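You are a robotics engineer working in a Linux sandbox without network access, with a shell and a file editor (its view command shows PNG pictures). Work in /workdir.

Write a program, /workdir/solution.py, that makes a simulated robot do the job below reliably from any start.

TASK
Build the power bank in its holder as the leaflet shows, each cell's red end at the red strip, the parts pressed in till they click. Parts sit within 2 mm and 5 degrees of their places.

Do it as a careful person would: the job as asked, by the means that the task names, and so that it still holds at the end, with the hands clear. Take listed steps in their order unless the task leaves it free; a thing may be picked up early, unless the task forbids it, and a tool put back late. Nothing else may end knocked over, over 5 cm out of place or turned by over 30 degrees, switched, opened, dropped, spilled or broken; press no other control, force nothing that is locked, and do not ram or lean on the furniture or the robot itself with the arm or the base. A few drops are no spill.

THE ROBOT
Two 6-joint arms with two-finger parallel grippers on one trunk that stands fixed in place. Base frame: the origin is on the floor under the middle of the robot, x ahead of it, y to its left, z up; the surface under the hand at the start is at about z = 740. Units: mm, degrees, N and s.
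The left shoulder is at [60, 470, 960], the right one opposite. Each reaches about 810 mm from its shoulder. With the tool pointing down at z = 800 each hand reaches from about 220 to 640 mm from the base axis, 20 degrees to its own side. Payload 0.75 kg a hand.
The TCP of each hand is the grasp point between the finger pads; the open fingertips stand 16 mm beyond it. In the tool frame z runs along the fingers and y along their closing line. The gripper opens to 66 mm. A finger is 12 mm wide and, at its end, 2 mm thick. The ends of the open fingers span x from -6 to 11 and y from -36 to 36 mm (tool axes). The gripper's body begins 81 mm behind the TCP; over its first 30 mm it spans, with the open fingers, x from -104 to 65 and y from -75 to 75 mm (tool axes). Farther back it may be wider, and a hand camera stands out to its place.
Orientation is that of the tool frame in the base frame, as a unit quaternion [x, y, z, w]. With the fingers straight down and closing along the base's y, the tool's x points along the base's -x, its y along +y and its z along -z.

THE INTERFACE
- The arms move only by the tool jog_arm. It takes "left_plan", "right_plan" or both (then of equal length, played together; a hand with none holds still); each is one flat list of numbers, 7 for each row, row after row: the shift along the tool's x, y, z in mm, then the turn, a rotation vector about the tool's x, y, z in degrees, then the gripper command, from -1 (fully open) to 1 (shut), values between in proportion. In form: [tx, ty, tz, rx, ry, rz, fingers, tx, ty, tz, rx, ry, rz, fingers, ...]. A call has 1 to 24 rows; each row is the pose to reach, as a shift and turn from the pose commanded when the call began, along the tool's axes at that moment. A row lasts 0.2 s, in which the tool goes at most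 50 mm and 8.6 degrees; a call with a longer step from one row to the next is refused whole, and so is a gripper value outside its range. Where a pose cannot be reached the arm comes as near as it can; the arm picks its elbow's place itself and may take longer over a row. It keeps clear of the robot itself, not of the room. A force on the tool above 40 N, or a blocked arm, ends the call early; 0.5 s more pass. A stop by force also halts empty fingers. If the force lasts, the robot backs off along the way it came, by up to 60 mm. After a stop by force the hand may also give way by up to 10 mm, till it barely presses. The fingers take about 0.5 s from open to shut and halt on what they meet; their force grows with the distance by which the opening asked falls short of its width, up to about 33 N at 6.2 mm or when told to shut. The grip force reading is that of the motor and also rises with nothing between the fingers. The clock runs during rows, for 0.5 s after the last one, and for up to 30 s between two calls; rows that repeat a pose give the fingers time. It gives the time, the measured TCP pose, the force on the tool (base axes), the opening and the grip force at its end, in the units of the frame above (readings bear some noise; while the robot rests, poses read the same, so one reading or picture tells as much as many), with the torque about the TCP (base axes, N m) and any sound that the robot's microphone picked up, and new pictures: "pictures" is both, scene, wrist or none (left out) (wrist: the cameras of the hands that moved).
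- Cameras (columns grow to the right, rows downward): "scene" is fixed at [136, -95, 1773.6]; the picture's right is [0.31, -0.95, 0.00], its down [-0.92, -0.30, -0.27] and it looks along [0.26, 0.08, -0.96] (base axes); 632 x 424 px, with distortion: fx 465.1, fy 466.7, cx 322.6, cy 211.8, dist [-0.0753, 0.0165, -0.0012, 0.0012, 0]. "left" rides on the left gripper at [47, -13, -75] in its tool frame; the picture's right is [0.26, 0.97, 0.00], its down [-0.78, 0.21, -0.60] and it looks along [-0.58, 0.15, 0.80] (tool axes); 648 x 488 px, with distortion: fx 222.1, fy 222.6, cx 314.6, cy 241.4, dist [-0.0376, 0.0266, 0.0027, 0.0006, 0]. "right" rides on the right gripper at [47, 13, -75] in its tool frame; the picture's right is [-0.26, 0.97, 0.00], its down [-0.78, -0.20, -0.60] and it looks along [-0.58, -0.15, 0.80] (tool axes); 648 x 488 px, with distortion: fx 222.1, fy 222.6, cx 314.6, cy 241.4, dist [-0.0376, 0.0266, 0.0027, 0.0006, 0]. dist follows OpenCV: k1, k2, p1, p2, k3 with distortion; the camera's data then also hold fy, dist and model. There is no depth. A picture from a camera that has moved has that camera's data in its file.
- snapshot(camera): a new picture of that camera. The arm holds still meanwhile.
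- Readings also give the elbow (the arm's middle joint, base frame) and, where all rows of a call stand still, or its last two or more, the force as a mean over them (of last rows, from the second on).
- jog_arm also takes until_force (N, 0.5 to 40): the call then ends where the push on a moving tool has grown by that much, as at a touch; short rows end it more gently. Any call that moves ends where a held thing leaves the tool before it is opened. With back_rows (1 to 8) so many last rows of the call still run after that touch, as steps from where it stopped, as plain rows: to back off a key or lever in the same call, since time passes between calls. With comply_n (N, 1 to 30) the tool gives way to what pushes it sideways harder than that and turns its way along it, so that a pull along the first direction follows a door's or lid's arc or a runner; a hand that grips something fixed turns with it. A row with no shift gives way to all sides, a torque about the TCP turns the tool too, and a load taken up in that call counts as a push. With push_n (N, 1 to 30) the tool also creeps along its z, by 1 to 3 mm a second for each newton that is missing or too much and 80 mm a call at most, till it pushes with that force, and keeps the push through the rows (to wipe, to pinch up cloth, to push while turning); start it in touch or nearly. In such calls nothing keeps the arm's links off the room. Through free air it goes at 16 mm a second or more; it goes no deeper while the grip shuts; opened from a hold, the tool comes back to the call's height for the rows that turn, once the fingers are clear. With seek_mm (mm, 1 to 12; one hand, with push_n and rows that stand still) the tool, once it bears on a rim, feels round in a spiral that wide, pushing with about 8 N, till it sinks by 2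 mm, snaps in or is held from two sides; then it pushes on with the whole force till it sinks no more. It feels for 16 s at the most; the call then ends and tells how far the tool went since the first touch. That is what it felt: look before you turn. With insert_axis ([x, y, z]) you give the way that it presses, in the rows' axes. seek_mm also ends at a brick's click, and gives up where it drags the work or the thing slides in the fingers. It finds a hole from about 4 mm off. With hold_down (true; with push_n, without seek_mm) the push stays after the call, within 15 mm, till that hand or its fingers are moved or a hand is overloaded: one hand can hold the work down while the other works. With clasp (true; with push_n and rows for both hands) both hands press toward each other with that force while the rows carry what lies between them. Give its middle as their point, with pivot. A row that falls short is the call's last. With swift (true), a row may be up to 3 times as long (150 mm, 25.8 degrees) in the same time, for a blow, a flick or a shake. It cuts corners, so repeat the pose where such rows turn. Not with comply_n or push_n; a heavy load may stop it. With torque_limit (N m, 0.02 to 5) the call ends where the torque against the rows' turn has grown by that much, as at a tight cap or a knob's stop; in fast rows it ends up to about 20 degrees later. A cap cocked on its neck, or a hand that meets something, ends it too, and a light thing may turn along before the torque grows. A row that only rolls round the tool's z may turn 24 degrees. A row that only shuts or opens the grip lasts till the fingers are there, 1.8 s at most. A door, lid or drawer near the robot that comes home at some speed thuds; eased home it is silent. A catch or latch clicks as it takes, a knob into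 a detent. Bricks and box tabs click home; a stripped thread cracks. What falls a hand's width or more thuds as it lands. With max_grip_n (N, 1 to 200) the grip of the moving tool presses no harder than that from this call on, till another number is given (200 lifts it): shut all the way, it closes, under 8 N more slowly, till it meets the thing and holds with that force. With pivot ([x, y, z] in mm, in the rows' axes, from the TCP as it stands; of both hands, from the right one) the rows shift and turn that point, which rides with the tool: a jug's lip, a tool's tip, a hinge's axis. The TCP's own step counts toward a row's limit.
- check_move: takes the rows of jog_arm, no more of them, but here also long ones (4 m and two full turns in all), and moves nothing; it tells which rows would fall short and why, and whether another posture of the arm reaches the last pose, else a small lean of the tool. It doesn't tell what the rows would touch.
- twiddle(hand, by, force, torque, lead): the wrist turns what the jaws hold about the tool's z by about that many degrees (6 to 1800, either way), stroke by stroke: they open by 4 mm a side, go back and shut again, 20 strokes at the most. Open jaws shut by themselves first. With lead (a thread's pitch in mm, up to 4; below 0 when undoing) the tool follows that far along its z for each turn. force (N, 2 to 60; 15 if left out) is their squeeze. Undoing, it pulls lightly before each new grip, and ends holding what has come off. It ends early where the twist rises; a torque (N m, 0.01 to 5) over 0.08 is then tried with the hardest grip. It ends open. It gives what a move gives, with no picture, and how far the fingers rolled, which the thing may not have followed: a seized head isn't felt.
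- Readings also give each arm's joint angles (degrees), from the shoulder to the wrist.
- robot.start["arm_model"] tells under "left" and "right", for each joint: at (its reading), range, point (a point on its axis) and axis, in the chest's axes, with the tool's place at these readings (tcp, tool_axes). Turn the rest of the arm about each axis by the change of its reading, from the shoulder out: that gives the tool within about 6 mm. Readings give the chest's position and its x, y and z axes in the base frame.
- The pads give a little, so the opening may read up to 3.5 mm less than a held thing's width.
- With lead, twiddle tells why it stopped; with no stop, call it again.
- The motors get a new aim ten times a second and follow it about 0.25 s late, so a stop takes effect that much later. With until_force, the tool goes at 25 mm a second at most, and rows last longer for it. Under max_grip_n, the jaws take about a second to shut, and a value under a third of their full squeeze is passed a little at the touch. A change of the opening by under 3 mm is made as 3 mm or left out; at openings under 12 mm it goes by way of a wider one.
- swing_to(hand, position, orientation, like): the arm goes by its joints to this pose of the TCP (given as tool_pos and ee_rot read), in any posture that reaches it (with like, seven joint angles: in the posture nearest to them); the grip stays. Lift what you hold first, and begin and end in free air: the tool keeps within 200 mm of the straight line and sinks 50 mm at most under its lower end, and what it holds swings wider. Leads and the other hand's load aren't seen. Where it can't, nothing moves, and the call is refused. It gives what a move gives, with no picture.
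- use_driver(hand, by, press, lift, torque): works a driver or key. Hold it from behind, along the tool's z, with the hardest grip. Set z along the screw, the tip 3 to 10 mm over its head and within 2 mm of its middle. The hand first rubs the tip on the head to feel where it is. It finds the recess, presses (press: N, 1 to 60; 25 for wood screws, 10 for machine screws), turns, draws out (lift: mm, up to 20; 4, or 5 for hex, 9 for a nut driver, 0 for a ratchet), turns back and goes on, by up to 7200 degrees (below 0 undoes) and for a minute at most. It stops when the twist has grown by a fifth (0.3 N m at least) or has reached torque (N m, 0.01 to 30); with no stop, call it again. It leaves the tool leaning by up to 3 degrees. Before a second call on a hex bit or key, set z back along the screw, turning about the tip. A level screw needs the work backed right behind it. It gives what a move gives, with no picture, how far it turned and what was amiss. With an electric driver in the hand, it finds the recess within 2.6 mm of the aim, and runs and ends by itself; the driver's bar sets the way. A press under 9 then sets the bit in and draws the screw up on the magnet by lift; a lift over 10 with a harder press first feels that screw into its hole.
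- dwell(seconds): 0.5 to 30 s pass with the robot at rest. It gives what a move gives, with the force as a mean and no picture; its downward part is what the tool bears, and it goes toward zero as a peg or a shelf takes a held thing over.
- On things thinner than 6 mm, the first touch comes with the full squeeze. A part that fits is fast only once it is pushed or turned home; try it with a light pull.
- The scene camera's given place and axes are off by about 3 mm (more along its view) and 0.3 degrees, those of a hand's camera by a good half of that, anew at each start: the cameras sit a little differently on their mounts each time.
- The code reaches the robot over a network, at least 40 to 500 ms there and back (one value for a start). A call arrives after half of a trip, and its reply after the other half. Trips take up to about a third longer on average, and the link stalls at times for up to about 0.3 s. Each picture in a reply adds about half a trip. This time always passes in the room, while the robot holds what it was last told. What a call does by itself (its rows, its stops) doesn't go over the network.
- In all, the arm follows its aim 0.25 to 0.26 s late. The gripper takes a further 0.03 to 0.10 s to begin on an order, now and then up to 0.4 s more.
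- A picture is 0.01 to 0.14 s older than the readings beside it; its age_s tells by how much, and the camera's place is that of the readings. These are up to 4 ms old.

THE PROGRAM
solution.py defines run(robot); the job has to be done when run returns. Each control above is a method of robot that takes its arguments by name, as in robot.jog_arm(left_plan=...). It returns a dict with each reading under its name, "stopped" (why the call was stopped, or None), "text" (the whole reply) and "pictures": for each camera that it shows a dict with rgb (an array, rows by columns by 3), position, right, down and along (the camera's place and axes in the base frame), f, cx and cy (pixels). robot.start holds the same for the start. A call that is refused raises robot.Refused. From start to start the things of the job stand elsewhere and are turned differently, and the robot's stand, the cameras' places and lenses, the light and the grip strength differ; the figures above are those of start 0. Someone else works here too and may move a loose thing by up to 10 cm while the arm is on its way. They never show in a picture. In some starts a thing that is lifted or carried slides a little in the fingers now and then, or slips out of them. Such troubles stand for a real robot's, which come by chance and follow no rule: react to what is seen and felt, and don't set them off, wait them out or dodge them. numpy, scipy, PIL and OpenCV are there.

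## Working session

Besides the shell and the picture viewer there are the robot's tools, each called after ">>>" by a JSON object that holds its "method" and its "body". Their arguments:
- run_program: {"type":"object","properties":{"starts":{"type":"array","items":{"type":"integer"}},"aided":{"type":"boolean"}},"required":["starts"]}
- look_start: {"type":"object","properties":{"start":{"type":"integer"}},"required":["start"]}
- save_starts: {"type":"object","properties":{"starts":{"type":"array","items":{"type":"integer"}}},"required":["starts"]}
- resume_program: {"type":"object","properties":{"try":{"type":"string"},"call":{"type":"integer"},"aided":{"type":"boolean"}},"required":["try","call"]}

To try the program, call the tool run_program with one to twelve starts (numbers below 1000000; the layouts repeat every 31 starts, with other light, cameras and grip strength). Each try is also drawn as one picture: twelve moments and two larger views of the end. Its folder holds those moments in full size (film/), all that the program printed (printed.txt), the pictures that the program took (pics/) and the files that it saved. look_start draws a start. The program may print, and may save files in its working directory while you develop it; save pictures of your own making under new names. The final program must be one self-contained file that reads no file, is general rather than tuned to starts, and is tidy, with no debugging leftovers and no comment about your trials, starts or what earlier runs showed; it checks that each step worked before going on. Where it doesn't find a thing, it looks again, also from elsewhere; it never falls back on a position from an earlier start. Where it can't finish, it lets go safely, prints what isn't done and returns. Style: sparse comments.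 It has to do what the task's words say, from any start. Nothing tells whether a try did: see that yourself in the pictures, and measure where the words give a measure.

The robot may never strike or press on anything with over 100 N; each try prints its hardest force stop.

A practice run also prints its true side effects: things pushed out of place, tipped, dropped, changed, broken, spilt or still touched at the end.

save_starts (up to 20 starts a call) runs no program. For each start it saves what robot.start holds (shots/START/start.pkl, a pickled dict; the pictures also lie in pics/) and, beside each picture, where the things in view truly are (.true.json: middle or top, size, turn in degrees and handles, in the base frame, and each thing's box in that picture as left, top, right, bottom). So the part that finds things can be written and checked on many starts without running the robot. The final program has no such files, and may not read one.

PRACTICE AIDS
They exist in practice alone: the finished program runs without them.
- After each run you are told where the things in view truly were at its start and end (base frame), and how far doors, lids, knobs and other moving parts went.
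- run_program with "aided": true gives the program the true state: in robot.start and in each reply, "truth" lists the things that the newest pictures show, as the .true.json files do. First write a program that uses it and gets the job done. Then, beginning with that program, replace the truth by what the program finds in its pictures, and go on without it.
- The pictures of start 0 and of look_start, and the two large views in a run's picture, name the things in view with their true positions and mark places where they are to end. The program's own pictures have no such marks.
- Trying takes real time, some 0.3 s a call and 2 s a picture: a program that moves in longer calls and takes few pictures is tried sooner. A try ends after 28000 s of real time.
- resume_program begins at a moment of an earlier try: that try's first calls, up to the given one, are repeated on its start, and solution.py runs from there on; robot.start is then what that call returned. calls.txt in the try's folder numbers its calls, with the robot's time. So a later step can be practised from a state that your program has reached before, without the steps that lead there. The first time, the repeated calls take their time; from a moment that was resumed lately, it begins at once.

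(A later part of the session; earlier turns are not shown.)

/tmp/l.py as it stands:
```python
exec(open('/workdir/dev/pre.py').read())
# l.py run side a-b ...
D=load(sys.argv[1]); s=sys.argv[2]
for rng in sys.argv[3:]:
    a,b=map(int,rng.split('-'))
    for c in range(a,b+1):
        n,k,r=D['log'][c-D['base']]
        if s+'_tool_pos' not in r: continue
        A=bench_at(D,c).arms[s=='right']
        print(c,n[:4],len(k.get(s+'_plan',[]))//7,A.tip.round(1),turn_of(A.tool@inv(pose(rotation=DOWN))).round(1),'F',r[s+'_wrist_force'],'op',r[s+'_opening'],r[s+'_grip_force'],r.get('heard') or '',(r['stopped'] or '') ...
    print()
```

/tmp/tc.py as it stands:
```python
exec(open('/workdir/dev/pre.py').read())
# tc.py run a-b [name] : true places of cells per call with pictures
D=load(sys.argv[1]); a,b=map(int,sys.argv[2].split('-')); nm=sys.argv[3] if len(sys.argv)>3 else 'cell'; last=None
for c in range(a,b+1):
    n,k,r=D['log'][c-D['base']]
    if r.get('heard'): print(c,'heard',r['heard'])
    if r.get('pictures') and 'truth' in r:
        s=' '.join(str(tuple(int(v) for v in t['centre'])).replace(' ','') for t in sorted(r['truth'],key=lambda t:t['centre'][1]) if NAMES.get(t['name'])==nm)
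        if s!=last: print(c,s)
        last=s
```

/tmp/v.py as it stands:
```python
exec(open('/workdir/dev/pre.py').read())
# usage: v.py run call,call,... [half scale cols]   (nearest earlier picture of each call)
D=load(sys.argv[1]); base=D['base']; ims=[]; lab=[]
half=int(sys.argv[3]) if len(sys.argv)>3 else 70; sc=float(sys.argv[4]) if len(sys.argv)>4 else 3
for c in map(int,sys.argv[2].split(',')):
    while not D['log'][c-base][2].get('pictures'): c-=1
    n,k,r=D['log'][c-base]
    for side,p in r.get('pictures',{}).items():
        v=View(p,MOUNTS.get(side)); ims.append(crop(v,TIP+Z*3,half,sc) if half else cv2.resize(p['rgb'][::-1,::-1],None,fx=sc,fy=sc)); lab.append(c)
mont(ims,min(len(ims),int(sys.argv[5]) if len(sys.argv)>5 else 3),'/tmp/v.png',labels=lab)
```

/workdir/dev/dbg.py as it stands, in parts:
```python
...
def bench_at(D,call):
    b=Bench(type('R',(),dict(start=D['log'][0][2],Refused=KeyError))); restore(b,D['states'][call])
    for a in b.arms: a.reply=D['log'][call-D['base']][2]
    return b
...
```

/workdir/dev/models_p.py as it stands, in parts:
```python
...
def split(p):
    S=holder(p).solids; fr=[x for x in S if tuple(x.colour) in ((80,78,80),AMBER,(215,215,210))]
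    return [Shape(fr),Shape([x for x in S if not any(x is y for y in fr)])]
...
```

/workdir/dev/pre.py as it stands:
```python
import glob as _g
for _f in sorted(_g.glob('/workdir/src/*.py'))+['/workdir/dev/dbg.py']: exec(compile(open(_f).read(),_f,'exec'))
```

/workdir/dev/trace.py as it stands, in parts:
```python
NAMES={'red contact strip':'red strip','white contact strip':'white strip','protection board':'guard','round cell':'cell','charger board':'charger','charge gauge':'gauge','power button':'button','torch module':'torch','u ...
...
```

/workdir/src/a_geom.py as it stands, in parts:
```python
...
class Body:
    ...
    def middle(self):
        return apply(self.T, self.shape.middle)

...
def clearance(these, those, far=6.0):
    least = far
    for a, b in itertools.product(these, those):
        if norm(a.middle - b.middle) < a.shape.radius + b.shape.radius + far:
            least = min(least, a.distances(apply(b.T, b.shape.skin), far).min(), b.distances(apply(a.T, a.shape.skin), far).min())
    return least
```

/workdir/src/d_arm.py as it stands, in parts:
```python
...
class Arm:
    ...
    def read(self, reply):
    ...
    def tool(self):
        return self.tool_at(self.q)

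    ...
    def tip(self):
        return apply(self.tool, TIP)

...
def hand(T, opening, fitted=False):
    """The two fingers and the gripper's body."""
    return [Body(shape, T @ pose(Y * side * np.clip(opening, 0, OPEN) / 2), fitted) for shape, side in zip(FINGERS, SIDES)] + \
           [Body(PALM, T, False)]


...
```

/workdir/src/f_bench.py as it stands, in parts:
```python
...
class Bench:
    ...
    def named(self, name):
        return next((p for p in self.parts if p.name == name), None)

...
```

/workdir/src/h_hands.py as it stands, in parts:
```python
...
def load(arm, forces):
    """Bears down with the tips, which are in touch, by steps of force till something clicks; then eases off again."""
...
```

```bash
cd /workdir && cat > /tmp/wed.py <<'EOF'
exec(open('/workdir/dev/pre.py').read())
import re
for d in sorted(sum([_g.glob('/workdir/runs/'+a+'*') for a in sys.argv[1:]],[])):
    try: D=load(d.split('/')[-1])
    except Exception: continue
    P=[(int(l.split()[0]),l.split()[2]) for l in open(d+'/trace.txt') if ' PLAN' in l]; out=[]
    for k,(n,kw,r) in enumerate(D['log']):
        for s in ('left','right'):
            if n=='jog_arm' and s+'_plan' in kw and len(kw[s+'_plan'])==21:
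                want=(1-kw[s+'_plan'][-1])*33
                if want-r[s+'_opening']>1 and want<65: out.append((k+D['base'],([p for c,p in P if c<=k+D['base']] or ['-'])[-1],round(want,1),r[s+'_opening']))
    if out: print(d[-11:],*out)
EOF
python /tmp/wed.py 05 06 07 | cut -c1-250; sed -n '/^6[01][0-9] /p' runs/066_start7/trace.txt | grep -v look | cut -c1-160 | tail -8; cat src/i_lid.py; cat dev/rec.py
```

```text
606  bearing True [-0.3  0.4  0.2] sh 0.66 rel [0.5 2.6 0.6] [ 0.8 -0.2 -0. ] sh 0.74 true [511 -99 770] t1 y137 761-778
606  touch [0.5 2.6 0.6] ends [0.5 2.6 0.7] [0.5 2.6 0.6] true [511 -99 770] t1 y137 761-778
607  bearing True [ 0.2 -0.1 -0.2] sh 0.67 rel [0.6 2.7 4.4] [ 0.3 -0.   0. ] sh 0.76 true [511 -98 774] t1 y137 765-782
610  bearing True [-0.2 -0.4  0.4] sh 0.64 rel [-0.2 -0.4  4.8] [0.3 0.1 0. ] sh 0.69 true [ 510 -101  774] t1 y137 766-783
613  load False 1 [ 0.5  0.5 -0.1] [-8.1, -3.6, 10.8] 
614  bearing True [-0.1  0.3 -0.1] sh 0.64 rel [1.1 0.6 2.1] [ 0.7 -0.1  0. ] sh 0.75 true [ 511 -101  771] t1 y137 763-780
614  touch [1.1 0.6 2.1] ends [1.1 0.6 2.1] [1.1 0.6 2.1] true [ 511 -101  771] t1 y137 763-780
617  load True 2 [-1.7  2.5 -3.7] [-2.7, -1.3, 20.1] 


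# ---------------------------------------------------------------- the lid, which is too wide for one hand

CLASP = 6.0
STAND = Shape([box(-32, 32, -77, 77, -20, 11, PALE, True)], 20)


def clasp_for(bench, arm, lid, places):
    """The tool's pose in the lid's frame with the pad of the outer finger on the arm's own end of the lid."""
    options, around = [], bench.obstacles(lid)
    for tilt, lean, flip in itertools.product(range(16, 48, 4), range(-24, 25, 4), SIDES):
        z = turn(-Y * lean) @ turn(-X * tilt * arm.sign) @ -Z
        x = unit(np.cross(z, Y)) * flip
        R = np.c_[x, np.cross(z, x), z]
        T = pose((0, 92 * arm.sign, 6) - R @ (TIP + Y * OPEN / 2 * np.sign(R[1, 1]) * arm.sign), R)
        options.append((strain(arm.joints_for(places @ T)).max() + (lean / 10) ** 2 + ((tilt - 15) / 15) ** 2 + (x[0] < 0), T))
    for cost, T in sorted(options, key=lambda option: option[0]):
        hands = [hand(P @ T, OPEN) for P in places]
        if np.isfinite(cost) and all(clearance(h[2:], around) > 5 and clearance(h[:2], around) > 1 for h in hands):
            return T
    raise GiveUp('the lid cannot be reached')


def carry(holds, poses, step=8, pictures='wrist', free=True):
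    """Takes both hands through poses of the lid."""
    paths = {arm: [arm.tool] + [T @ hold for T in poses] for arm, hold in holds.items()}
    counts = [int(max(max(np.divide(gap(*tools[k:k + 2]), (step, 3))) for tools in paths.values())) + 2 for k in range(len(poses))]
    move({arm: arm.joints_for(np.array([blend(A, B, u) for A, B, n in zip(tools, tools[1:], counts) for u in np.arange(1, n + 1) / n]))
          for arm, tools in paths.items()}, pictures, free, 2)


def find_lid(bench, lid, holds, marks=()):
    """Fits the lid between the hands, corrects their poses by the marks, and gives their poses in its frame."""
    views, bodies = [bench.view(arm) for arm in bench.arms], bench.scene([lid, *marks])
    cameras = [view.T for view in views]
    T = blend(*(arm.tool @ inv(hold) for arm, hold in holds.items()), 0.5)
    span, own = bench.arms[0].tip - bench.arms[1].tip, np.subtract(*(apply(T @ hold, TIP) for hold in holds.values()))
    lid.T = turned(T, np.degrees(np.cross(unit(own), unit(span))), apply(T, lid.shape.middle))
    for size in (1.5, 4):
        freedoms = [freedom([view], arm.tip, 0.9, 0.3) for view, arm in zip(views, bench.arms)]
        freedoms += [freedom([lid], lid.middle, size, lid.T[:3, :3].T * [[size / 2], [1.5 * size], [size / 2]])]
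        freedoms += [freedom(views + [lid], lid.middle, 2, 0.6)] * bool(marks)
        Fit([(view, bodies) for view in views], freedoms, (int(10 * size), 8, 3))
        if share(lid) > 0.55:
            for arm, view, camera in zip(bench.arms, views, cameras):
                arm.local = view.T @ inv(camera) @ arm.local
            return {arm: inv(lid.T) @ arm.tool for arm in bench.arms}
    raise Setback('the lid is not between the hands')


def bear(bench, lid, force):
    """Changes the force with which the hands press on the lid's ends."""
    aims = {}
    for arm in bench.arms:
        push = -lid.T[:3, 1] * arm.sign * force
        aims[arm] = arm.aim + np.outer(np.r_[np.linspace(0, 1, 8)[1:], 1], arm.give(arm.q, push - arm.push))
        arm.push = push
    send(aims, 'wrist')


def lay_lid(bench, lid, place):
    """Carries the lid between both hands and sets it on the shell."""
    places = np.array([lid.T, flat(*lid.T[:2, 3], place[2, 3] + 28, heading(lid.T[:3, 0])), shifted(place, Z * 28), place])
    holds, marks = {arm: clasp_for(bench, arm, lid, places) for arm in bench.arms}, bench.landmarks()

    def backed(distance):
        return {arm: shifted(hold, Y * arm.sign * distance) for arm, hold in holds.items()}
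    for arm in sorted(bench.arms, key=lambda arm: -arm.q[1]):
        arm.grip = OPEN
        bench.travel(arm, shifted(lid.T @ backed(10)[arm], Z * 30), 'wrist')
        if not take_bearing(bench, arm, [lid], 4):
            raise Setback('the lid is not where it was')
    carry(backed(6), [lid.T])
    if not all([take_bearing(bench, arm, [lid]) for arm in bench.arms]):
        raise Setback('the lid is not where it was')
    for distance in (3, 2.5, 0):
        carry(backed(distance), [lid.T], 2, 'none', distance > 0)
    bear(bench, lid, CLASP)
    holds = find_lid(bench, lid, holds)
    if abs(lid.T[2, 3] - TABLE - 20) < 4 and gap(lid.T, place)[0] > 50:
        bench.stands.append(Body(STAND, lid.T))
    carry(holds, [shifted(lid.T, Z * 18), places[1]], 5)
    holds = find_lid(bench, lid, holds)
    carry(holds, [places[2]], 10)
    for height in (16, 8, 6, 6, 6, 6):
        holds = find_lid(bench, lid, holds, marks)
        off = overhang(lid, place)
        if np.abs(off[:, :2]).max() < 1.3 and off[:, 2].max() < 10:
            break
        carry(holds, [shifted(place, Z * height)], 3)
    carry(holds, [place], 2, free=False)
    holds = find_lid(bench, lid, holds, marks)
    bear(bench, lid, 0)
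    carry(backed(10), [lid.T, shifted(lid.T, Z * 28)], 4, 'none', False)


def inspect_lid(bench, lid):
    view = bench.look(lid.middle, 150, X - Z)
    camera, bench.shell.T = view.T, bench.holder.T
    Fit([(view, bench.scene([lid, bench.shell, bench.holder]))],
        [freedom([view], lid.middle, 3, 1), freedom([lid], lid.middle, (2.5, 2.5, 1), (0.5, 1, 1.5)),
         freedom([bench.shell], bench.shell.middle, (0.5, 0.5, 0), (0, 0, 0.25))], (20, 8, 4, 3))
    if share(lid) < 0.5:
        raise Setback('the lid is not on the shell')


def wipe(bench, lid, side, end):
    """Tips a corner of the lid that hangs over down beside the shell's lip, and draws it in against that."""
    corner, inner = apply(lid.T, [(side * 29, end * 82, 13), (0, end * 53, 13)])
    arm, T = pressing(bench, [corner, inner])
    T = touch(bench, arm, T, [lid])
    for arm.push, shift in ((-4 * Z, 0), (2 * unit(inner - corner) - 4 * Z, 0.8)):
        glide(arm, shifted(T, (inner - corner) * shift), step=3, free=False)
    arm.push = np.zeros(3)
    rise(arm, 20)


def close(bench, lid, place):
    """Gets the lid onto the shell, squares it up and presses it home."""
    if np.abs(overhang(lid, bench.shell.T @ place)).max() > 9:
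        lay_lid(bench, lid, bench.shell.T @ place)
    wiped = 0
    for attempt in range(9):
        inspect_lid(bench, lid)
        off = overhang(lid, bench.shell.T @ place)
        if np.abs(off).max() > 9:
            break
        if np.abs(off[:, :2]).max() > 0.9 and wiped < 2 or attempt and not wiped:
            end = int(off[:, 1].mean() > 0) if abs(off[:, 1].mean()) > 0.7 else np.abs(off[:, 0]).argmax()
            wipe(bench, lid, np.sign(off[end, 0]), SIDES[end])
            wiped += 1
        elif press(bench, *pressing(bench, [apply(lid.T, Z * 13)]), [lid]):
            lid.seated = True
            return
        else:
            wiped = 0
    raise Setback('the lid does not click')


import pickle, time, os, copy, glob
np.set_printoptions(precision=2, suppress=True, linewidth=200)
LOG = []; STATES = {}; BENCH = []; BASE = [0]
def calls(): return BASE[0] + len(LOG) - 1
def light(r):
    r = dict(r, pictures={c: dict(p, rgb=None) for c, p in r.get('pictures', {}).items()}, text='')
    if 'truth' in r: r['truth'] = [{k: t[k] for k in ('name', 'centre', 'yaw', 'tilt', 'foot_top_z')} for t in r['truth']]
    return r
class Rec:
    def __init__(s, r): s.r = r; s.start = r.start; s.Refused = r.Refused; LOG.append(('start', {}, r.start))
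    def __getattr__(s, n):
        def f(**k):
            if BENCH: STATES[calls()] = state(BENCH[0])
            x = getattr(s.r, n)(**k)
            if n != 'check_move': LOG.append((n, k, light(x)))
            return x
        return f
def dump(**k):
    if BENCH: STATES[calls()] = state(BENCH[0])
    pickle.dump(STATES, open('states.pkl', 'wb'))
    pickle.dump(dict(k, log=LOG, base=BASE[0]), open('log.pkl', 'wb'))
def state(b):
    return dict(calls=calls(), holder=b.holder.T, shell=b.shell.T, sight=[(s[0].side, *s[1:]) for s in b.sightings], parts=[(p.name, p.T, p.seated) for p in b.parts], sided=[len(p.symmetries) < len(p.kind.symmetries) for p in b.parts],
              arms=[dict({k: copy.deepcopy(v) for k, v in a.__dict__.items() if k not in ('reply', 'robot', 'held')}, held=b.parts.index(a.held) if a.held in b.parts else None) for a in b.arms])
def restore(b, st):
    b.holder.T = st['holder']; b.shell.T = st.get('shell', st['holder']); b.sightings = [(b.arms[s[0] == 'right'], *s[1:]) for s in st['sight']]
    b.parts = [Part(n, T) for n, T, _ in st['parts']]
    for p, (_, _, s) in zip(b.parts, st['parts']): p.seated = s
    for p, s in zip(b.parts, st.get('sided', [])): p.symmetries = p.symmetries[::1 + s]
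    for a, d in zip(b.arms, st['arms']): a.__dict__.update(copy.deepcopy(d)); a.held = None if d['held'] is None else b.parts[d['held']]
def resumed(robot, run, call):
    b = Bench(robot); d = glob.glob('/workdir/runs/%03d_*' % run if isinstance(run, int) else '/workdir/runs/' + run)[0]
    st = pickle.load(open(d + '/states.pkl', 'rb'))[call] if isinstance(call, int) else pickle.load(open(d + '/' + call + '.pkl', 'rb'))
    restore(b, st); BASE[0] = st['calls']; return bTraceback (most recent call last):
  File "/tmp/wed.py", line 6, in <module>
    P=[(int(l.split()[0]),l.split()[2]) for l in open(d+'/trace.txt') if ' PLAN' in l]; out=[]
                                                 ~~~~^^^^^^^^^^^^^^^^
FileNotFoundError: [Errno 2] No such file or directory: '/workdir/runs/050_start7/trace.txt'
```

```bash
cd /workdir && sed -i "s/    try: D=load(d.split('\/')\[-1\])/    try: D=load(d.split('\/')[-1]); open(d+'\/trace.txt')/" /tmp/wed.py; python /tmp/wed.py 05 06 07 | cut -c1-250; python /tmp/l.py 066_start7 right 614-621 | cut -c1-140;  python /tmp/tc.py 066_start7 614-640 button; echo; sed -n '/^4[01][0-9] /p' runs/071_start18/trace.txt | grep -v look | cut -c1-160 | tail -8;  python /tmp/tc.py 071_start18 0-410 'white strip'; sed -n '/^11[3-9] /p;/^12[0-9] /p' runs/071_start18/trace.txt | grep -v look | cut -c1-160 | tail -8
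```

```text
/052_start1 (106, 'charger', 42.1, 35.5)
/052_start3 (158, 'charger', 48.1, 35.6)
/052_start6 (463, 'gauge', 19.0, 14.2)
/066_start7 (253, 'button', 19.0, 17.8) (963, 'cell', 32.0, 28.8) (964, 'cell', 23.4, 21.1)
071_start22 (658, 'cell', 22.0, 20.5)
615 jog_ 3 [517.5 -98.2 771.2] [ 42.1 -43.   82.7] F [0.8, -1.9, 16.2] op 7.4 32.9  
616 jog_ 3 [515.9 -96.1 767.6] [ 41.7 -42.6  82.8] F [-2.7, -1.3, 20.1] op 7.4 32.8 snap 
617 jog_ 2 [515.1 -96.4 767.7] [ 42.2 -42.5  82.8] F [-6.1, -0.8, 2.5] op 7.4 32.1  
618 jog_ 3 [515.8 -96.3 769.8] [ 42.3 -42.8  82.8] F [-2.2, -0.6, 1.4] op 13.4 0.1 pop 
619 jog_ 8 [516.8 -97.3 789.4] [ 42.  -43.   82.6] F [11.0, 5.1, -7.4] op 13.4 0.1  
620 swin 0 [516.7 -97.3 789.5] [ 42.1 -42.9  82.6] F [12.0, 5.0, -7.6] op 13.4 0.0  
621 jog_ 8 [517.1 -96.9 816.6] [ 40.9 -41.1  83.1] F [11.8, 4.6, -6.5] op 13.4 0.0  

614 (511,-101,771)
616 heard snap
618 heard pop
623 (510,-99,768)

405 EXAMINE white strip True [579.8  93.9 746.6] z[-1.    0.    0.03] h-90 true [577  95 747] t90 y-90 746-748
405 PLAN white strip None
406 EXAMINE white strip True [578.9  94.5 746.8] z[-1.    0.    0.01] h-90 true [577  95 747] t90 y-90 746-748
406 PLAN white strip None
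407 EXAMINE white strip True [578.7  94.1 746.7] z[-1.    0.01  0.02] h-91 true [577  95 747] t90 y-90 746-748
407 PLAN white strip None
408 EXAMINE white strip True [578.8  94.3 746.7] z[-1.    0.01  0.02] h-90 true [577  95 747] t90 y-90 746-748
408 PLAN white strip None
0 (592,95,754)
66 heard snap
108 heard snap
174 heard snap
309 heard snap
363 (577,95,747)
113 DONE torch
116 EXAMINE gauge True [569.8  -3.5 745.4] z[-0.88  0.48  0.  ] h-119 true [572  -5 748] t112 y-29 740-756
116 PLAN gauge pick:r/36@-1 rest:r/36@-1 pick:r/54@0 seat:r/36@0
118  refit [-3.9 -3.8  9.5] [-0. -0. -1.] sc 0.47 sh 0.42 [565.9  -7.3 754.9] z[-0.87  0.49 -0.  ] h61 true [572  -5 748] t112 y-29 740-756
119  refit [ 3.6 -0.2 -3. ] [-0. -0.  1.] sc 0.43 sh 0.38 [569.4  -7.6 752. ] z[-0.88  0.48 -0.  ] h61 true [572  -5 748] t112 y-29 740-756
125 SETBACK in check_grip the gauge is not in the fingers as it should be
```

```bash
cd /workdir && sed -n '/^35[3-9] /p;/^36[0-6] /p' runs/071_start18/trace.txt | cut -c1-170; cat > /tmp/cl.py <<'EOF'
exec(open('/workdir/dev/pre.py').read())
# cl.py run side a-b name : believed clearance of the hand from a part
D=load(sys.argv[1]); s=sys.argv[2]=='right'; a,b=map(int,sys.argv[3].split('-'))
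for c in range(a,b+1):
    B=bench_at(D,c); A=B.arms[s]; p=B.named(sys.argv[4]); n,k,r=D['log'][c]
    t=[tuple(int(v) for v in t['centre'])+(int(t['tilt']),) for t in r.get('truth',[]) if NAMES.get(t['name'])==sys.argv[4] and r.get('pictures')]
    print(c,n[:4],A.tip.round(),A.tool[:3,2].round(2),A.tool[:3,1].round(2),'op',A.opening,'clear',[round(clearance([h],[p],40),1) for h in hand(A.tool,A.opening)],p.middle.round(),t)
EOF
python /tmp/cl.py 071_start18 left 354-363 'white strip'
```

```text
353  look [ 0.17 -0.36 -0.92] 131
353  confirmed 0.74 true [ 535 -185  767] t0 y-180 758-775
353 DONE guard
356  look [ 0.66 -0.12 -0.74] 138
356 EXAMINE red strip True [640.3  93.4 755. ] z[-0. -0.  1.] h90 true [638  95 754] t0 y-90 746-763
356 PLAN red strip pick:l/24@-56L16 pass:l/24@-56 seat:r/24@0
357  refit [ 0.1 -0.3  0.1] [-0.  0. -0.] sc 0.88 sh 0.77 [640.3  93.1 755. ] z[-0. -0.  1.] h-90 true [638  95 754] t0 y-90 746-763
358  refit [-0.4  0.  -0. ] [ 0. -0.  0.] sc 0.93 sh 0.76 [639.9  93.1 755. ] z[-0. -0.  1.] h-90 true [638  95 754] t0 y-90 746-763
363  hold d [-0.  -0.2  0. ] [-0.4 -0.  -0.2] sh 0.76 op 0.8 true [638  94 789] t15 y-91 780-798
363  picked
363 PLAN red strip pass:l/24@-57 seat:r/24@0
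365  refit [ 0.2 -0.7 -0.2] [-0.  0.  1.] sc 0.79 sh 0.76 [370.5  69.  857.2] z[-0. -0.  1.] h-149 true [368  72 852] t4 y-150 840-865
366  refit [-0.4  0.5  0. ] [-0.  0. -0.] sc 0.78 sh 0.67 [370.   69.5 857.3] z[-0. -0.  1.] h-149 true [368  72 852] t4 y-150 840-865
354 jog_ [396. 470. 978.] [ 0.18 -0.01 -0.98] [0.88 0.44 0.16] op 66.0 clear [40, 40, 40] [594.  93. 755.] []
355 jog_ [627. 113. 788.] [ 0.49 -0.32 -0.81] [-0.31  0.8  -0.51] op 66.0 clear [40, np.float64(10.6), 40] [594.  93. 755.] []
356 jog_ [627. 112. 789.] [ 0.5  -0.33 -0.8 ] [-0.31  0.8  -0.52] op 66.0 clear [40, np.float64(10.9), 40] [594.  93. 755.] [(592, 95, 754, 0)]
357 jog_ [661. 173. 801.] [ 0.25 -0.41 -0.88] [-0.96  0.   -0.28] op 25.8 clear [40, 40, 40] [594.  93. 755.] [(592, 95, 754, 0)]
358 jog_ [640. 152. 770.] [ 0.24 -0.4  -0.88] [-0.96  0.   -0.27] op 10.8 clear [40, np.float64(20.7), 40] [594.  93. 755.] [(592, 95, 754, 0)]
359 jog_ [638. 151. 761.] [ 0.24 -0.4  -0.88] [-0.96  0.01 -0.26] op 10.8 clear [40, np.float64(18.5), 40] [594.  93. 755.] []
360 jog_ [639. 150. 762.] [ 0.24 -0.41 -0.88] [-0.96  0.   -0.27] op 10.8 clear [40, np.float64(18.7), 40] [594.  93. 755.] []
361 jog_ [640. 150. 757.] [ 0.24 -0.41 -0.88] [-0.96  0.01 -0.27] op 10.8 clear [40, np.float64(18.4), 40] [594.  93. 755.] []
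362 jog_ [640. 149. 757.] [ 0.24 -0.41 -0.88] [-0.96  0.01 -0.27] op 0.8 clear [np.float64(37.4), np.float64(21.5), 40] [594.  93. 755.] []
363 jog_ [640. 148. 792.] [ 0.25 -0.4  -0.88] [-0.96  0.01 -0.27] op 0.8 clear [40, np.float64(35.3), 40] [594.  93. 755.] [(577, 95, 747, 90)]
```

```bash
cd /workdir && python /tmp/l.py 071_start18 left 357-363 | cut -c1-120; rm -f /tmp/v.png; python /tmp/v.py 071_start18 358,363 0 1 2
```

```text
357 jog_ 16 [661.  173.4 800.9] [-30.7   6.3  84.4] F [-20.9, 7.0, 1.8] op 25.8 0.1  
358 jog_ 11 [639.7 151.5 770. ] [-30.1   6.4  84.7] F [20.0, -7.9, -5.5] op 10.8 0.1  
359 jog_ 5 [637.7 150.7 761.4] [-29.8   6.6  84.2] F [-9.3, 4.4, 3.7] op 10.8 0.0  
360 jog_ 3 [639.4 149.8 762.3] [-30.4   6.5  84.5] F [10.7, -3.3, -5.0] op 10.8 0.0  
361 jog_ 5 [639.8 149.7 757.4] [-30.4   6.5  84.5] F [-17.6, 8.2, 3.2] op 10.8 0.0  
362 jog_ 3 [639.6 149.3 757.2] [-30.4   6.5  84.4] F [-5.5, 2.6, 3.6] op 0.8 30.6  
363 jog_ 8 [640.3 148.2 791.8] [-30.4   6.3  84. ] F [1.6, -0.1, -5.6] op 0.8 30.5  
```

View /tmp/v.png

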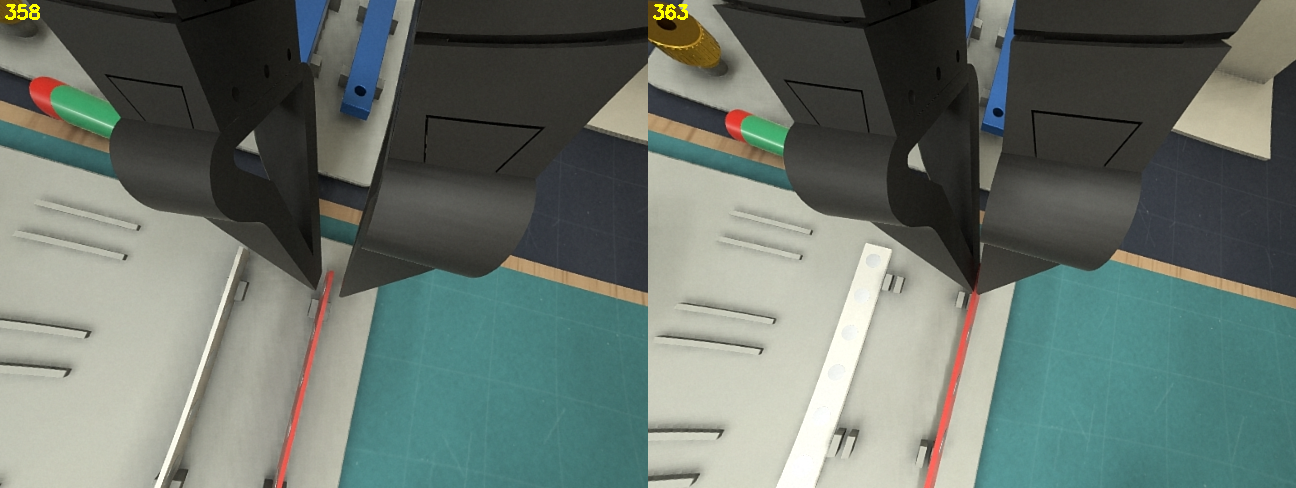

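```bash
cd /workdir && for f in runs/0[567]*/trace.txt; do grep -H -A4 -E "PLAN (red strip|white strip|guard) pick:[^ ]*L" $f | grep -E "PLAN|hold d" | sed -E 's/runs.//; s/.trace.txt//; s/hold d.*op/op/' | cut -c1-110 | paste -sd' ' | cut -c1-200; done | grep . ; cat /tmp/lay1.py; cat dev/lay.py
```

```text
060_start1:286 PLAN red strip pick:r/40@-44L-5 seat:r/40@-44 060_start1-295  op 0.7 true [567 -15 792] t6 y-91 779-805
060_start6:316 PLAN red strip pick:l/24@-56L5 pass:l/24@-56 seat:r/40@30 060_start6-326  op 0.7 true [647 207 786] t5 y-86 777-795
066_start7:661 PLAN red strip pick:l/24@-56L5 pass:l/24@-56 seat:r/40@44 066_start7-671  op 0.7 true [641 203 790] t5 y-91 782-799
066_start8:338 PLAN red strip pick:l/24@-56L5 pass:l/24@-56 seat:r/40@30 066_start8-346  op 0.8 true [627 200 788] t5 y-90 779-797
067_start21:257 PLAN red strip pick:l/40@56L5 seat:l/40@56 067_start21-264  op 0.8 true [644 201 784] t5 y-92 776-793
070_start13:279 PLAN guard pick:r/16@0L-10 seat:r/16@0 070_start13-290  op 1.6 true [ 629 -208  790] t10 y-83 782-799 070_start13:315 PLAN red strip pick:l/16@-56L5 pass:l/16@-56 seat:r/40@44 070_star
071_start18:315 PLAN guard pick:r/0@0L-10 seat:r/0@0 071_start18-326  op 1.6 true [ 653 -313  787] t9 y-81 778-796 071_start18:356 PLAN red strip pick:l/24@-56L16 pass:l/24@-56 seat:r/24@0 071_start18
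071_start22:290 PLAN guard pick:r/32@0L-5 seat:r/32@0 071_start22-301  op 1.4 true [ 632 -206  787] t5 y-93 778-796
exec(open('/workdir/dev/pre.py').read()); exec(open('/workdir/dev/lay.py').read())
for s in map(int,sys.argv[1:]) if sys.argv[1:] else range(31):
    b=true_bench(s); out=[]
    for name,place in STEPS[:-1]:
        loose=sorted([p for p in b.parts if p.name==name and not p.seated],key=lambda p:norm(p.middle-b.holder.middle))
        if not loose: out.append('no '+name); continue
        for p in loose:
            P=Planner(b,p,b.shell.T@place); st=P.plan()
            if st: break
        if not st: out.append('NONE %s %s'%(name,p.middle.round().astype(int)))
        else:
            worst=max(strain(x.arm.joints_for(leaned(x.T@x.grip,x.lean))) for x in st)
            T=leaned(st[0].T@st[0].grip,st[0].lean); h=hand(T,st[0].width+p.kind.room); room=clearance(h[:2],b.obstacles(p))
            if worst>6 or room<1.5 or len(st)>4: out.append('%s(%d s%.0f r%.1f)'%(name,len(st),worst,room))
        p.T=b.shell.T@place; p.seated=True
    print(s,b.holder.T[:2,3],len(b.parts),'; '.join(out),flush=True)
def true_bench(s):
    st=pickle.load(open(f'/workdir/shots/{s}/start.pkl','rb'))
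    b=Bench(type('R',(),dict(start=st,Refused=KeyError))); Tr=truth(s)
    for t in Tr:
        n=NAMES.get(t['name']); c=np.array(t['centre'],float); y=t['yaw']
        if n=='red strip': b.holder.T=b.shell.T=flat(485 if c[0]<610 else 535, round((c[1]-250)/50)*50+15,740,0)
        if n in('red strip','guard'):
            T=flat(*c[:2],746,y+180)@inv(RACKS[n][1]); b.parts.append(Part(RACKS[n][0],T))
        if not n: continue
        R={'cell':flat(0,0,0,y+90),'charger':flat(0,0,0,y+90),'lid':flat(0,0,0,y+90),'gauge':flat(0,0,0,y+90)@ON_FACE,'torch':flat(0,0,0,y+90)@ON_SIDE,'button':flat(0,0,0,y+90)@ON_FACE}.get(n,flat(0,0,0,y))
        p=Part(n,R); p.T=shifted(R,c-p.middle)
        if p.kind.small: p.T=resting(p.shape,p.T,t['foot_top_z'][0] if t['foot_top_z'][0]>741 else TABLE)
        b.parts.append(p)
    for t in Tr:
        if t['name']=='lower shell' and norm(b.holder.T[:2,3]-t['centre'][:2])>3: print('holder?',s); b.holder.T=b.shell.T=flat(*t['centre'][:2],TABLE,0)
    return b
```

```bash
cd /workdir; wc -l src/*.py; cat src/j_job.py src/d_arm.py
```

```text
   185 src/a_geom.py
    98 src/b_models.py
   322 src/c_vision.py
   214 src/d_arm.py
   232 src/e_parts.py
   335 src/f_bench.py
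   139 src/g_plan.py
   369 src/h_hands.py
    94 src/hh_awkward.py
   138 src/i_lid.py
   117 src/j_job.py
  2243 total


# ---------------------------------------------------------------- the job

def prepare(bench):
    for arm in bench.arms:
        arm.steady()
        bench.park(arm)
        bench.find_mount(arm)
    bench.find_holder()
    for arm in bench.arms:
        bench.tour(arm)
    views = bench.survey()
    bench.sight_afar(views)
    bench.take_stock(views)


def locate(bench, name):
    """The next loose part of a kind, made sure of by a close look."""
    for slant in ((0, 0), (0.6, 0), (0, 0.6), (0, -0.6), None):
        for _ in range(4):
            loose = [p for p in bench.parts if p.name == name and not p.seated]
            if not loose:
                break
            part = min(loose, key=lambda p: norm(p.middle - bench.holder.middle) + 500 * p.failures)
            if bench.examine(part):
                return part
            bench.parts.remove(part)
            bench.look_round(part.middle)
        if slant:
            bench.take_stock(bench.survey(slant))
    raise GiveUp(f'no {name} was found')


def recover(bench):
    """Gets both hands into free air after a setback, and gives the parts that they have lost."""
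    lost = []
    for arm in bench.arms:
        arm.push = np.zeros(3)
        if arm.held and (not gripped(arm) or arm.held is bench.other(arm).held and gripped(bench.other(arm))):
            part = arm.held
            let_go(arm, 14)
            lost += [part] * (part is not bench.other(arm).held)
    for arm in sorted(bench.arms, key=lambda arm: arm.held is not None):
        if arm.tip[2] < TABLE + 70:
            rise(arm, 40)
        arm.steady()
        if not arm.held:
            bench.park(arm)
    return lost


def put_in(bench, name, place):
    """Takes a part to its place step by step, planning anew after each, till it is seated."""
    part, amiss, stuck, bench.tried = None, False, 0, []
    for _ in range(40):
        try:
            if amiss:
                part, amiss = None, False
                for lost in recover(bench):
                    bench.parts.remove(lost)
                    bench.look_round(lost.middle * (1, 1, 0) + Z * TABLE)
            if not bench.named('lid'):
                locate(bench, 'lid')
            bearer = next((arm for arm in bench.arms if arm.held), None)
            part = bearer.held if bearer else part or locate(bench, name)
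            if name == 'lid':
                return close(bench, part, place)
            steps = Planner(bench, part, bench.shell.T @ place).plan()
            if bearer and (steps is None or part.failures > 1):
                set_down(bench, bearer)
                part.failures, part = 0, None
            elif steps is None:
                part.failures += 1
                if part.failures > 1:
                    stuck += not (part.kind.small and fetch(bench, part) or not part.kind.thin and shove(bench, part))
                    part.failures = 1
                if stuck > 2:
                    raise GiveUp(f'there is no way to take the {name} to its place')
                part = None
            else:
                step = steps[0]
                bench.tried += [(s.arm, leaned(s.T @ s.grip, s.lean)) for s in (step, step.taker) if s]
                bench.park(bench.other(step.arm))
                {'pick': pick, 'rest': rest, 'pass': hand_over, 'seat': seat}[step.what](bench, part, step)
                if part.seated:
                    return
        except Setback:
            amiss = True
    raise GiveUp(f'the {name} would not go in')


def withdraw(bench):
    """Leaves the hands empty and clear of the work."""
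    for _ in range(3):
        try:
            recover(bench)
            for arm in bench.arms:
                if arm.held:
                    set_down(bench, arm)
                    bench.park(arm)
            return
        except Setback:
            continue


def run(robot):
    bench, left = Bench(robot), list(STEPS)
    try:
        prepare(bench)
        while left:
            put_in(bench, *left[0])
            left.pop(0)
        print('The power bank is built.')
    except (GiveUp, Setback) as trouble:
        print(f'Stopped, since {trouble}. Not put in: {", ".join(name for name, _ in left)}.')
    withdraw(bench)


# ---------------------------------------------------------------- the arms

UPPER, KINK, FORE, HAND = 305.85, 11.227, 300.0, 199.8
MOUNTS = {'left': pose((47.08, -12.48, -75.46), turn((-31.173, -23.963, 72.406))),
          'right': pose((46.97, 12.46, -76.13), turn((-25.712, -33.354, 100.766)))}
LOWEST, HIGHEST = np.array([-120, -60, 28, -110, 10, -168]), np.array([120, 69.3, 160, 110, 118, 168])
STIFFNESS = np.array([0.75, 4.6, 3.96, 1.36, 0.65, 0.18])  # N m for each degree
PLAY = np.array([0.28, 0.78, 0.5, 0.18, 0.22, 0.35])  # degrees by which friction holds each joint back
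ERROR_SIZES = np.r_[1, 1.5, 1.5, 3, 3, 3, 1e-3, 0.15, 0.3, 0.5, 0.7, 1e-3, 1, 1, 1.5, 0.3, 0.3, 0.3]
TIP = np.array([2.75, 0, 16])
OPEN = 66.0


class Setback(Exception):
    """A step did not work and has to be tried anew."""


class GiveUp(Exception):
    """The job cannot go on."""


def spin(axis, degrees):
    c, s = np.cos(np.radians(degrees)), np.sin(np.radians(degrees))
    i, j = (axis + 1) % 3, (axis + 2) % 3
    R = np.zeros(np.shape(degrees) + (3, 3))
    R[..., axis, axis], R[..., i, i], R[..., j, j], R[..., j, i], R[..., i, j] = 1, c, c, s, -s
    return R


def linkage(shoulder, q):
    """A point on each joint's axis, the axes and the tool's pose, for one or many rows of joint angles."""
    q = np.moveaxis(np.asarray(q, float), -1, 0)
    waist = spin(2, q[0])
    elbow = shoulder + UPPER * (waist @ spin(1, q[1] + KINK))[..., 2]
    fore = waist @ spin(1, q[1] + q[2]) @ spin(2, q[3])
    wrist = elbow + FORE * fore[..., 2]
    T = np.zeros(q.shape[1:] + (4, 4))
    T[..., :3, :3] = fore @ spin(1, q[4]) @ spin(2, q[5])
    T[..., :3, 3], T[..., 3, 3] = wrist + HAND * T[..., :3, 2], 1
    points = np.stack(np.broadcast_arrays(shoulder, shoulder, elbow, wrist, wrist, wrist), -2)
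    axes = np.stack([waist[..., 2], waist[..., 1], waist[..., 1], fore[..., 2], fore[..., 1], T[..., :3, 2]], -2)
    return points, axes, T


def angles(shoulder, T):
    """The joint angles for one or many poses of the tool; beyond its reach the arm is straight."""
    w = T[..., :3, 3] - HAND * T[..., :3, 2] - shoulder
    d = norm(w)
    waist, slope = np.degrees(np.arctan2(w[..., 1], w[..., 0])), np.degrees(np.arccos(w[..., 2] / d))
    upper = slope - np.degrees(np.arccos(np.clip((UPPER ** 2 + d * d - FORE ** 2) / (2 * UPPER * d), -1, 1)))
    fore = slope + np.degrees(np.arccos(np.clip((FORE ** 2 + d * d - UPPER ** 2) / (2 * FORE * d), -1, 1)))
    M = np.swapaxes(spin(2, waist) @ spin(1, fore), -1, -2) @ T[..., :3, :3]
    wrist = np.degrees([np.arctan2(M[..., 1, 2], M[..., 0, 2]), np.arccos(np.clip(M[..., 2, 2], -1, 1)),
                        np.arctan2(M[..., 2, 1], -M[..., 2, 0])])
    return np.stack([waist, upper - KINK, fore - upper + KINK, *wrist], -1)


def weight_torques(points, axes, T):
    elbow, wrist = points[..., 2, :], points[..., 3, :]
    masses = ((0.8, (points[..., 0, :] + elbow) / 2, 1), (0.75, (elbow + wrist) / 2, 2), (1.0, T[..., :3, :] @ (15, 0, -120, 1), 5))
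    return sum((np.cross(at[..., None, :] - points, -0.0098 * kg * Z) * axes).sum(-1) * (np.arange(6) <= last)
               for kg, at, last in masses)


class Arm:
    """One arm: where it truly is, and how far its aim must lead for its soft, sticky joints to follow."""

    def __init__(self, robot, side):
        self.robot, self.side = robot, side
        self.sign = 1 if side == 'left' else -1
        self.shoulder = np.array([60, 470 * self.sign, 960.0])
        self.mount, self.error = MOUNTS[side], np.zeros(len(ERROR_SIZES))
        self.local = np.eye(4)  # what a close look adds to the calibration, good till the arm travels on
        self.play = np.c_[np.zeros(6), PLAY]
        self.play_doubt = np.tile(np.diag([0.3, 0.12]) ** 2, (6, 1, 1))
        self.clicked, self.ways, self.push = False, np.zeros(6), np.zeros(3)
        self.read(robot.start)
        self.aim, self.grip, self.gain = self.q - self.sag(self.q), OPEN, np.ones(3)
        self.held = self.hold = self.width = None

    def read(self, reply):
        self.reply, self.opening = reply, reply[self.side + '_opening']
        self.listen(reply)
        q = np.delete(np.array(reply[self.side + '_joint angles'], float), 2) * (-self.sign, 1, 1, -self.sign, 1, -self.sign)
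        points, axes, T = linkage(self.shoulder, q)
        R = Rotation.from_quat(reply[self.side + '_ee_rot']).as_matrix()
        J = np.r_[np.radians(np.cross(axes, T[:3, 3] - points).T), 1.5 * axes.T, 1.5 * np.eye(6)]
        miss = np.r_[reply[self.side + '_tool_pos'] - T[:3, 3], 1.5 * turn_of(R @ T[:3, :3].T), np.zeros(6)]
        self.q = q + np.linalg.lstsq(J, miss, rcond=None)[0]

    def listen(self, reply):
        self.clicked |= any(sound in str(reply.get('heard')) for sound in ('snap', 'click'))

    def tool_at(self, q, error=None):
        e = self.error if error is None else error
        bent = q + e[:6] + e[6:12] * weight_torques(*linkage(self.shoulder, q))
        return self.local @ linkage(self.shoulder, bent)[2] @ pose(e[12:15])

    def camera_at(self, q, error=None):
        e = self.error if error is None else error
        return self.tool_at(q, e) @ turned(self.mount, e[15:], TIP)

    def joints_for(self, T):
        q = angles(self.shoulder, inv(self.local) @ T @ pose(-self.error[12:15])) - self.error[:6]
        return q - self.error[6:12] * weight_torques(*linkage(self.shoulder, q))

    @property
    def tool(self):
        return self.tool_at(self.q)

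    @property
    def tip(self):
        return apply(self.tool, TIP)

    def sag(self, q):
        weight = (0, 0.145, 0, 0, 0.5, 0) * weight_torques(*linkage(self.shoulder, q))
        return self.play[:, 0] + (0, -0.05, 0.5, 0, 0.05, 0) + weight - self.give(q, self.push)

    def give(self, q, force, at=TIP):
        """How far the joints' aims must lead for a point of the tool to push with a force."""
        points, axes, T = linkage(self.shoulder, q)
        return (np.cross(apply(T, at)[..., None, :] - points, np.asarray(force)[..., None, :] / 1000) * axes).sum(-1) / STIFFNESS

    def leads(self, path):
        """The aims that take the joints along a path, and the way each joint goes last."""
        path = np.vstack([self.q, path])
        ways = np.clip(np.diff(path, axis=0) / 0.02, -1, 1)
        ways = np.vstack([ways[0], ways])
        return path - self.sag(path) + ways * self.play[:, 1], ways[-1]

    def learn(self, before):
        """Takes in how far each joint fell short of its aim in a free move."""
        travel, ways = np.abs(self.q - before), self.ways
        drift = 0.03 + 0.008 * min(travel[:5].sum(), 25)
        miss = self.q - self.aim - self.sag(self.q) + ways * self.play[:, 1]
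        noise = 0.09 + np.array([0, 0.03, 0.07, 0, 0.04, 0]) / np.tan(np.radians(np.clip(self.q[2] - KINK, 10, 90))) ** 2
        for j in range(6):
            P = self.play_doubt[j] = self.play_doubt[j] + np.diag([drift, drift / 10]) ** 2
            h = np.array([1, -ways[j]])
            if abs(ways[j]) == 1 and travel[j] > 0.1:
                gain = P @ h / (h @ P @ h + noise[j] ** 2)
                self.play[j] += gain * np.clip(miss[j], -1, 1)
                self.play_doubt[j] = P - np.outer(gain, h @ P)
        self.play[:, 1] = np.clip(self.play[:, 1], 0.03, 1.3)

    def line(self, T, step=10, start=None):
        """Joint angles along the straight way of the tool to a pose, slower toward the end."""
        start = self.tool if start is None else start
        far, angle = gap(start, T)
        u = np.linspace(0, 1, int(max(far / step, angle / 5)) + 3)[1:]
        return self.joints_for(np.array([blend(start, T, v) for v in 1 - (1 - u) ** 1.5]))

    def steady(self):
        """Sets the aim outright to where the arm stands, since a stop may have changed it unnoticed."""
        aim = self.q - self.sag(self.q)
        T = linkage(self.shoulder, aim)[2]
        like = np.insert(aim * (-self.sign, 1, 1, -self.sign, 1, -self.sign), 2, 0)
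        with contextlib.suppress(self.robot.Refused):
            self.read(self.robot.swing_to(hand=self.side, position=T[:3, 3].tolist(), like=like.tolist(),
                                          orientation=Rotation.from_matrix(T[:3, :3]).as_quat().tolist()))
            self.aim = self.q if self.reply['stopped'] else aim


def hand(T, opening, fitted=False):
    """The two fingers and the gripper's body."""
    return [Body(shape, T @ pose(Y * side * np.clip(opening, 0, OPEN) / 2), fitted) for shape, side in zip(FINGERS, SIDES)] + \
           [Body(PALM, T, False)]


def send(aims, pictures='none'):
    """Plays rows of joint aims for one arm or both, cut up so that the robot accepts them."""
    arms = list(aims)
    robot = arms[0].robot
    rows = np.stack([np.vstack([arm.aim, aims[arm]]) for arm in arms], 1)
    rows[1:] += np.maximum(KINK + 15.5 - rows[1:, :, 2:3], 0) * (0, -0.5, 1, 0, -0.5, 0)  # a straighter elbow is refused
    poses = [linkage(arm.shoulder, rows[:, k])[2] for k, arm in enumerate(arms)]
    steps = np.max([[max(np.divide(gap(A, B), (44, 7.8))) for A, B in zip(P, P[1:])] for P in poses], 0)
    steps = np.maximum(steps, np.abs(np.diff(rows, axis=0)).max((1, 2)) / 12)
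    rows = np.vstack([np.linspace(a, b, int(n) + 2)[1:] for a, b, n in zip(rows, rows[1:], steps)])
    for start in range(0, len(rows), 24):
        now, plans = rows[start:start + 24], {}
        for k, arm in enumerate(arms):
            relative = inv(linkage(arm.shoulder, arm.aim)[2]) @ linkage(arm.shoulder, now[:, k])[2]
            fingers = np.full(len(now), 1 - 2 * np.clip(arm.grip / OPEN, 0, 1))
            plans[arm.side + '_plan'] = np.c_[relative[:, :3, 3], turn_of(relative), fingers].ravel().tolist()
        try:
            reply = robot.jog_arm(**plans, pictures=pictures if start + 24 >= len(rows) else 'none')
        except robot.Refused as refusal:
            raise Setback(refusal)
        cut = reply['stopped'] or next((key for key in reply if 'out of reach' in key), None)
        for k, arm in enumerate(arms):
            arm.read(reply)
            arm.aim = arm.q if cut else now[-1, k]
        if cut:
            raise Setback(cut)
    return reply


def move(paths, pictures='none', free=True, wait=1):
    """Takes arms along their joint paths."""
    before, aims = {arm: arm.q for arm in paths}, {}
    rows = max(len(np.reshape(path, (-1, 6))) for path in paths.values()) + 1 + wait
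    for arm, path in paths.items():
        lead, arm.ways = arm.leads(np.reshape(path, (-1, 6)))
        aims[arm] = np.vstack([lead] + [lead[-1]] * (rows - len(lead)))
    reply = send(aims, pictures)
    for arm in paths if free else []:
        if gap(arm.tool, arm.tool_at(np.reshape(paths[arm], (-1, 6))[-1]))[0] > 35:
            arm.steady()
            raise Setback('an arm is off its way')
        arm.learn(before[arm])
    return reply
```

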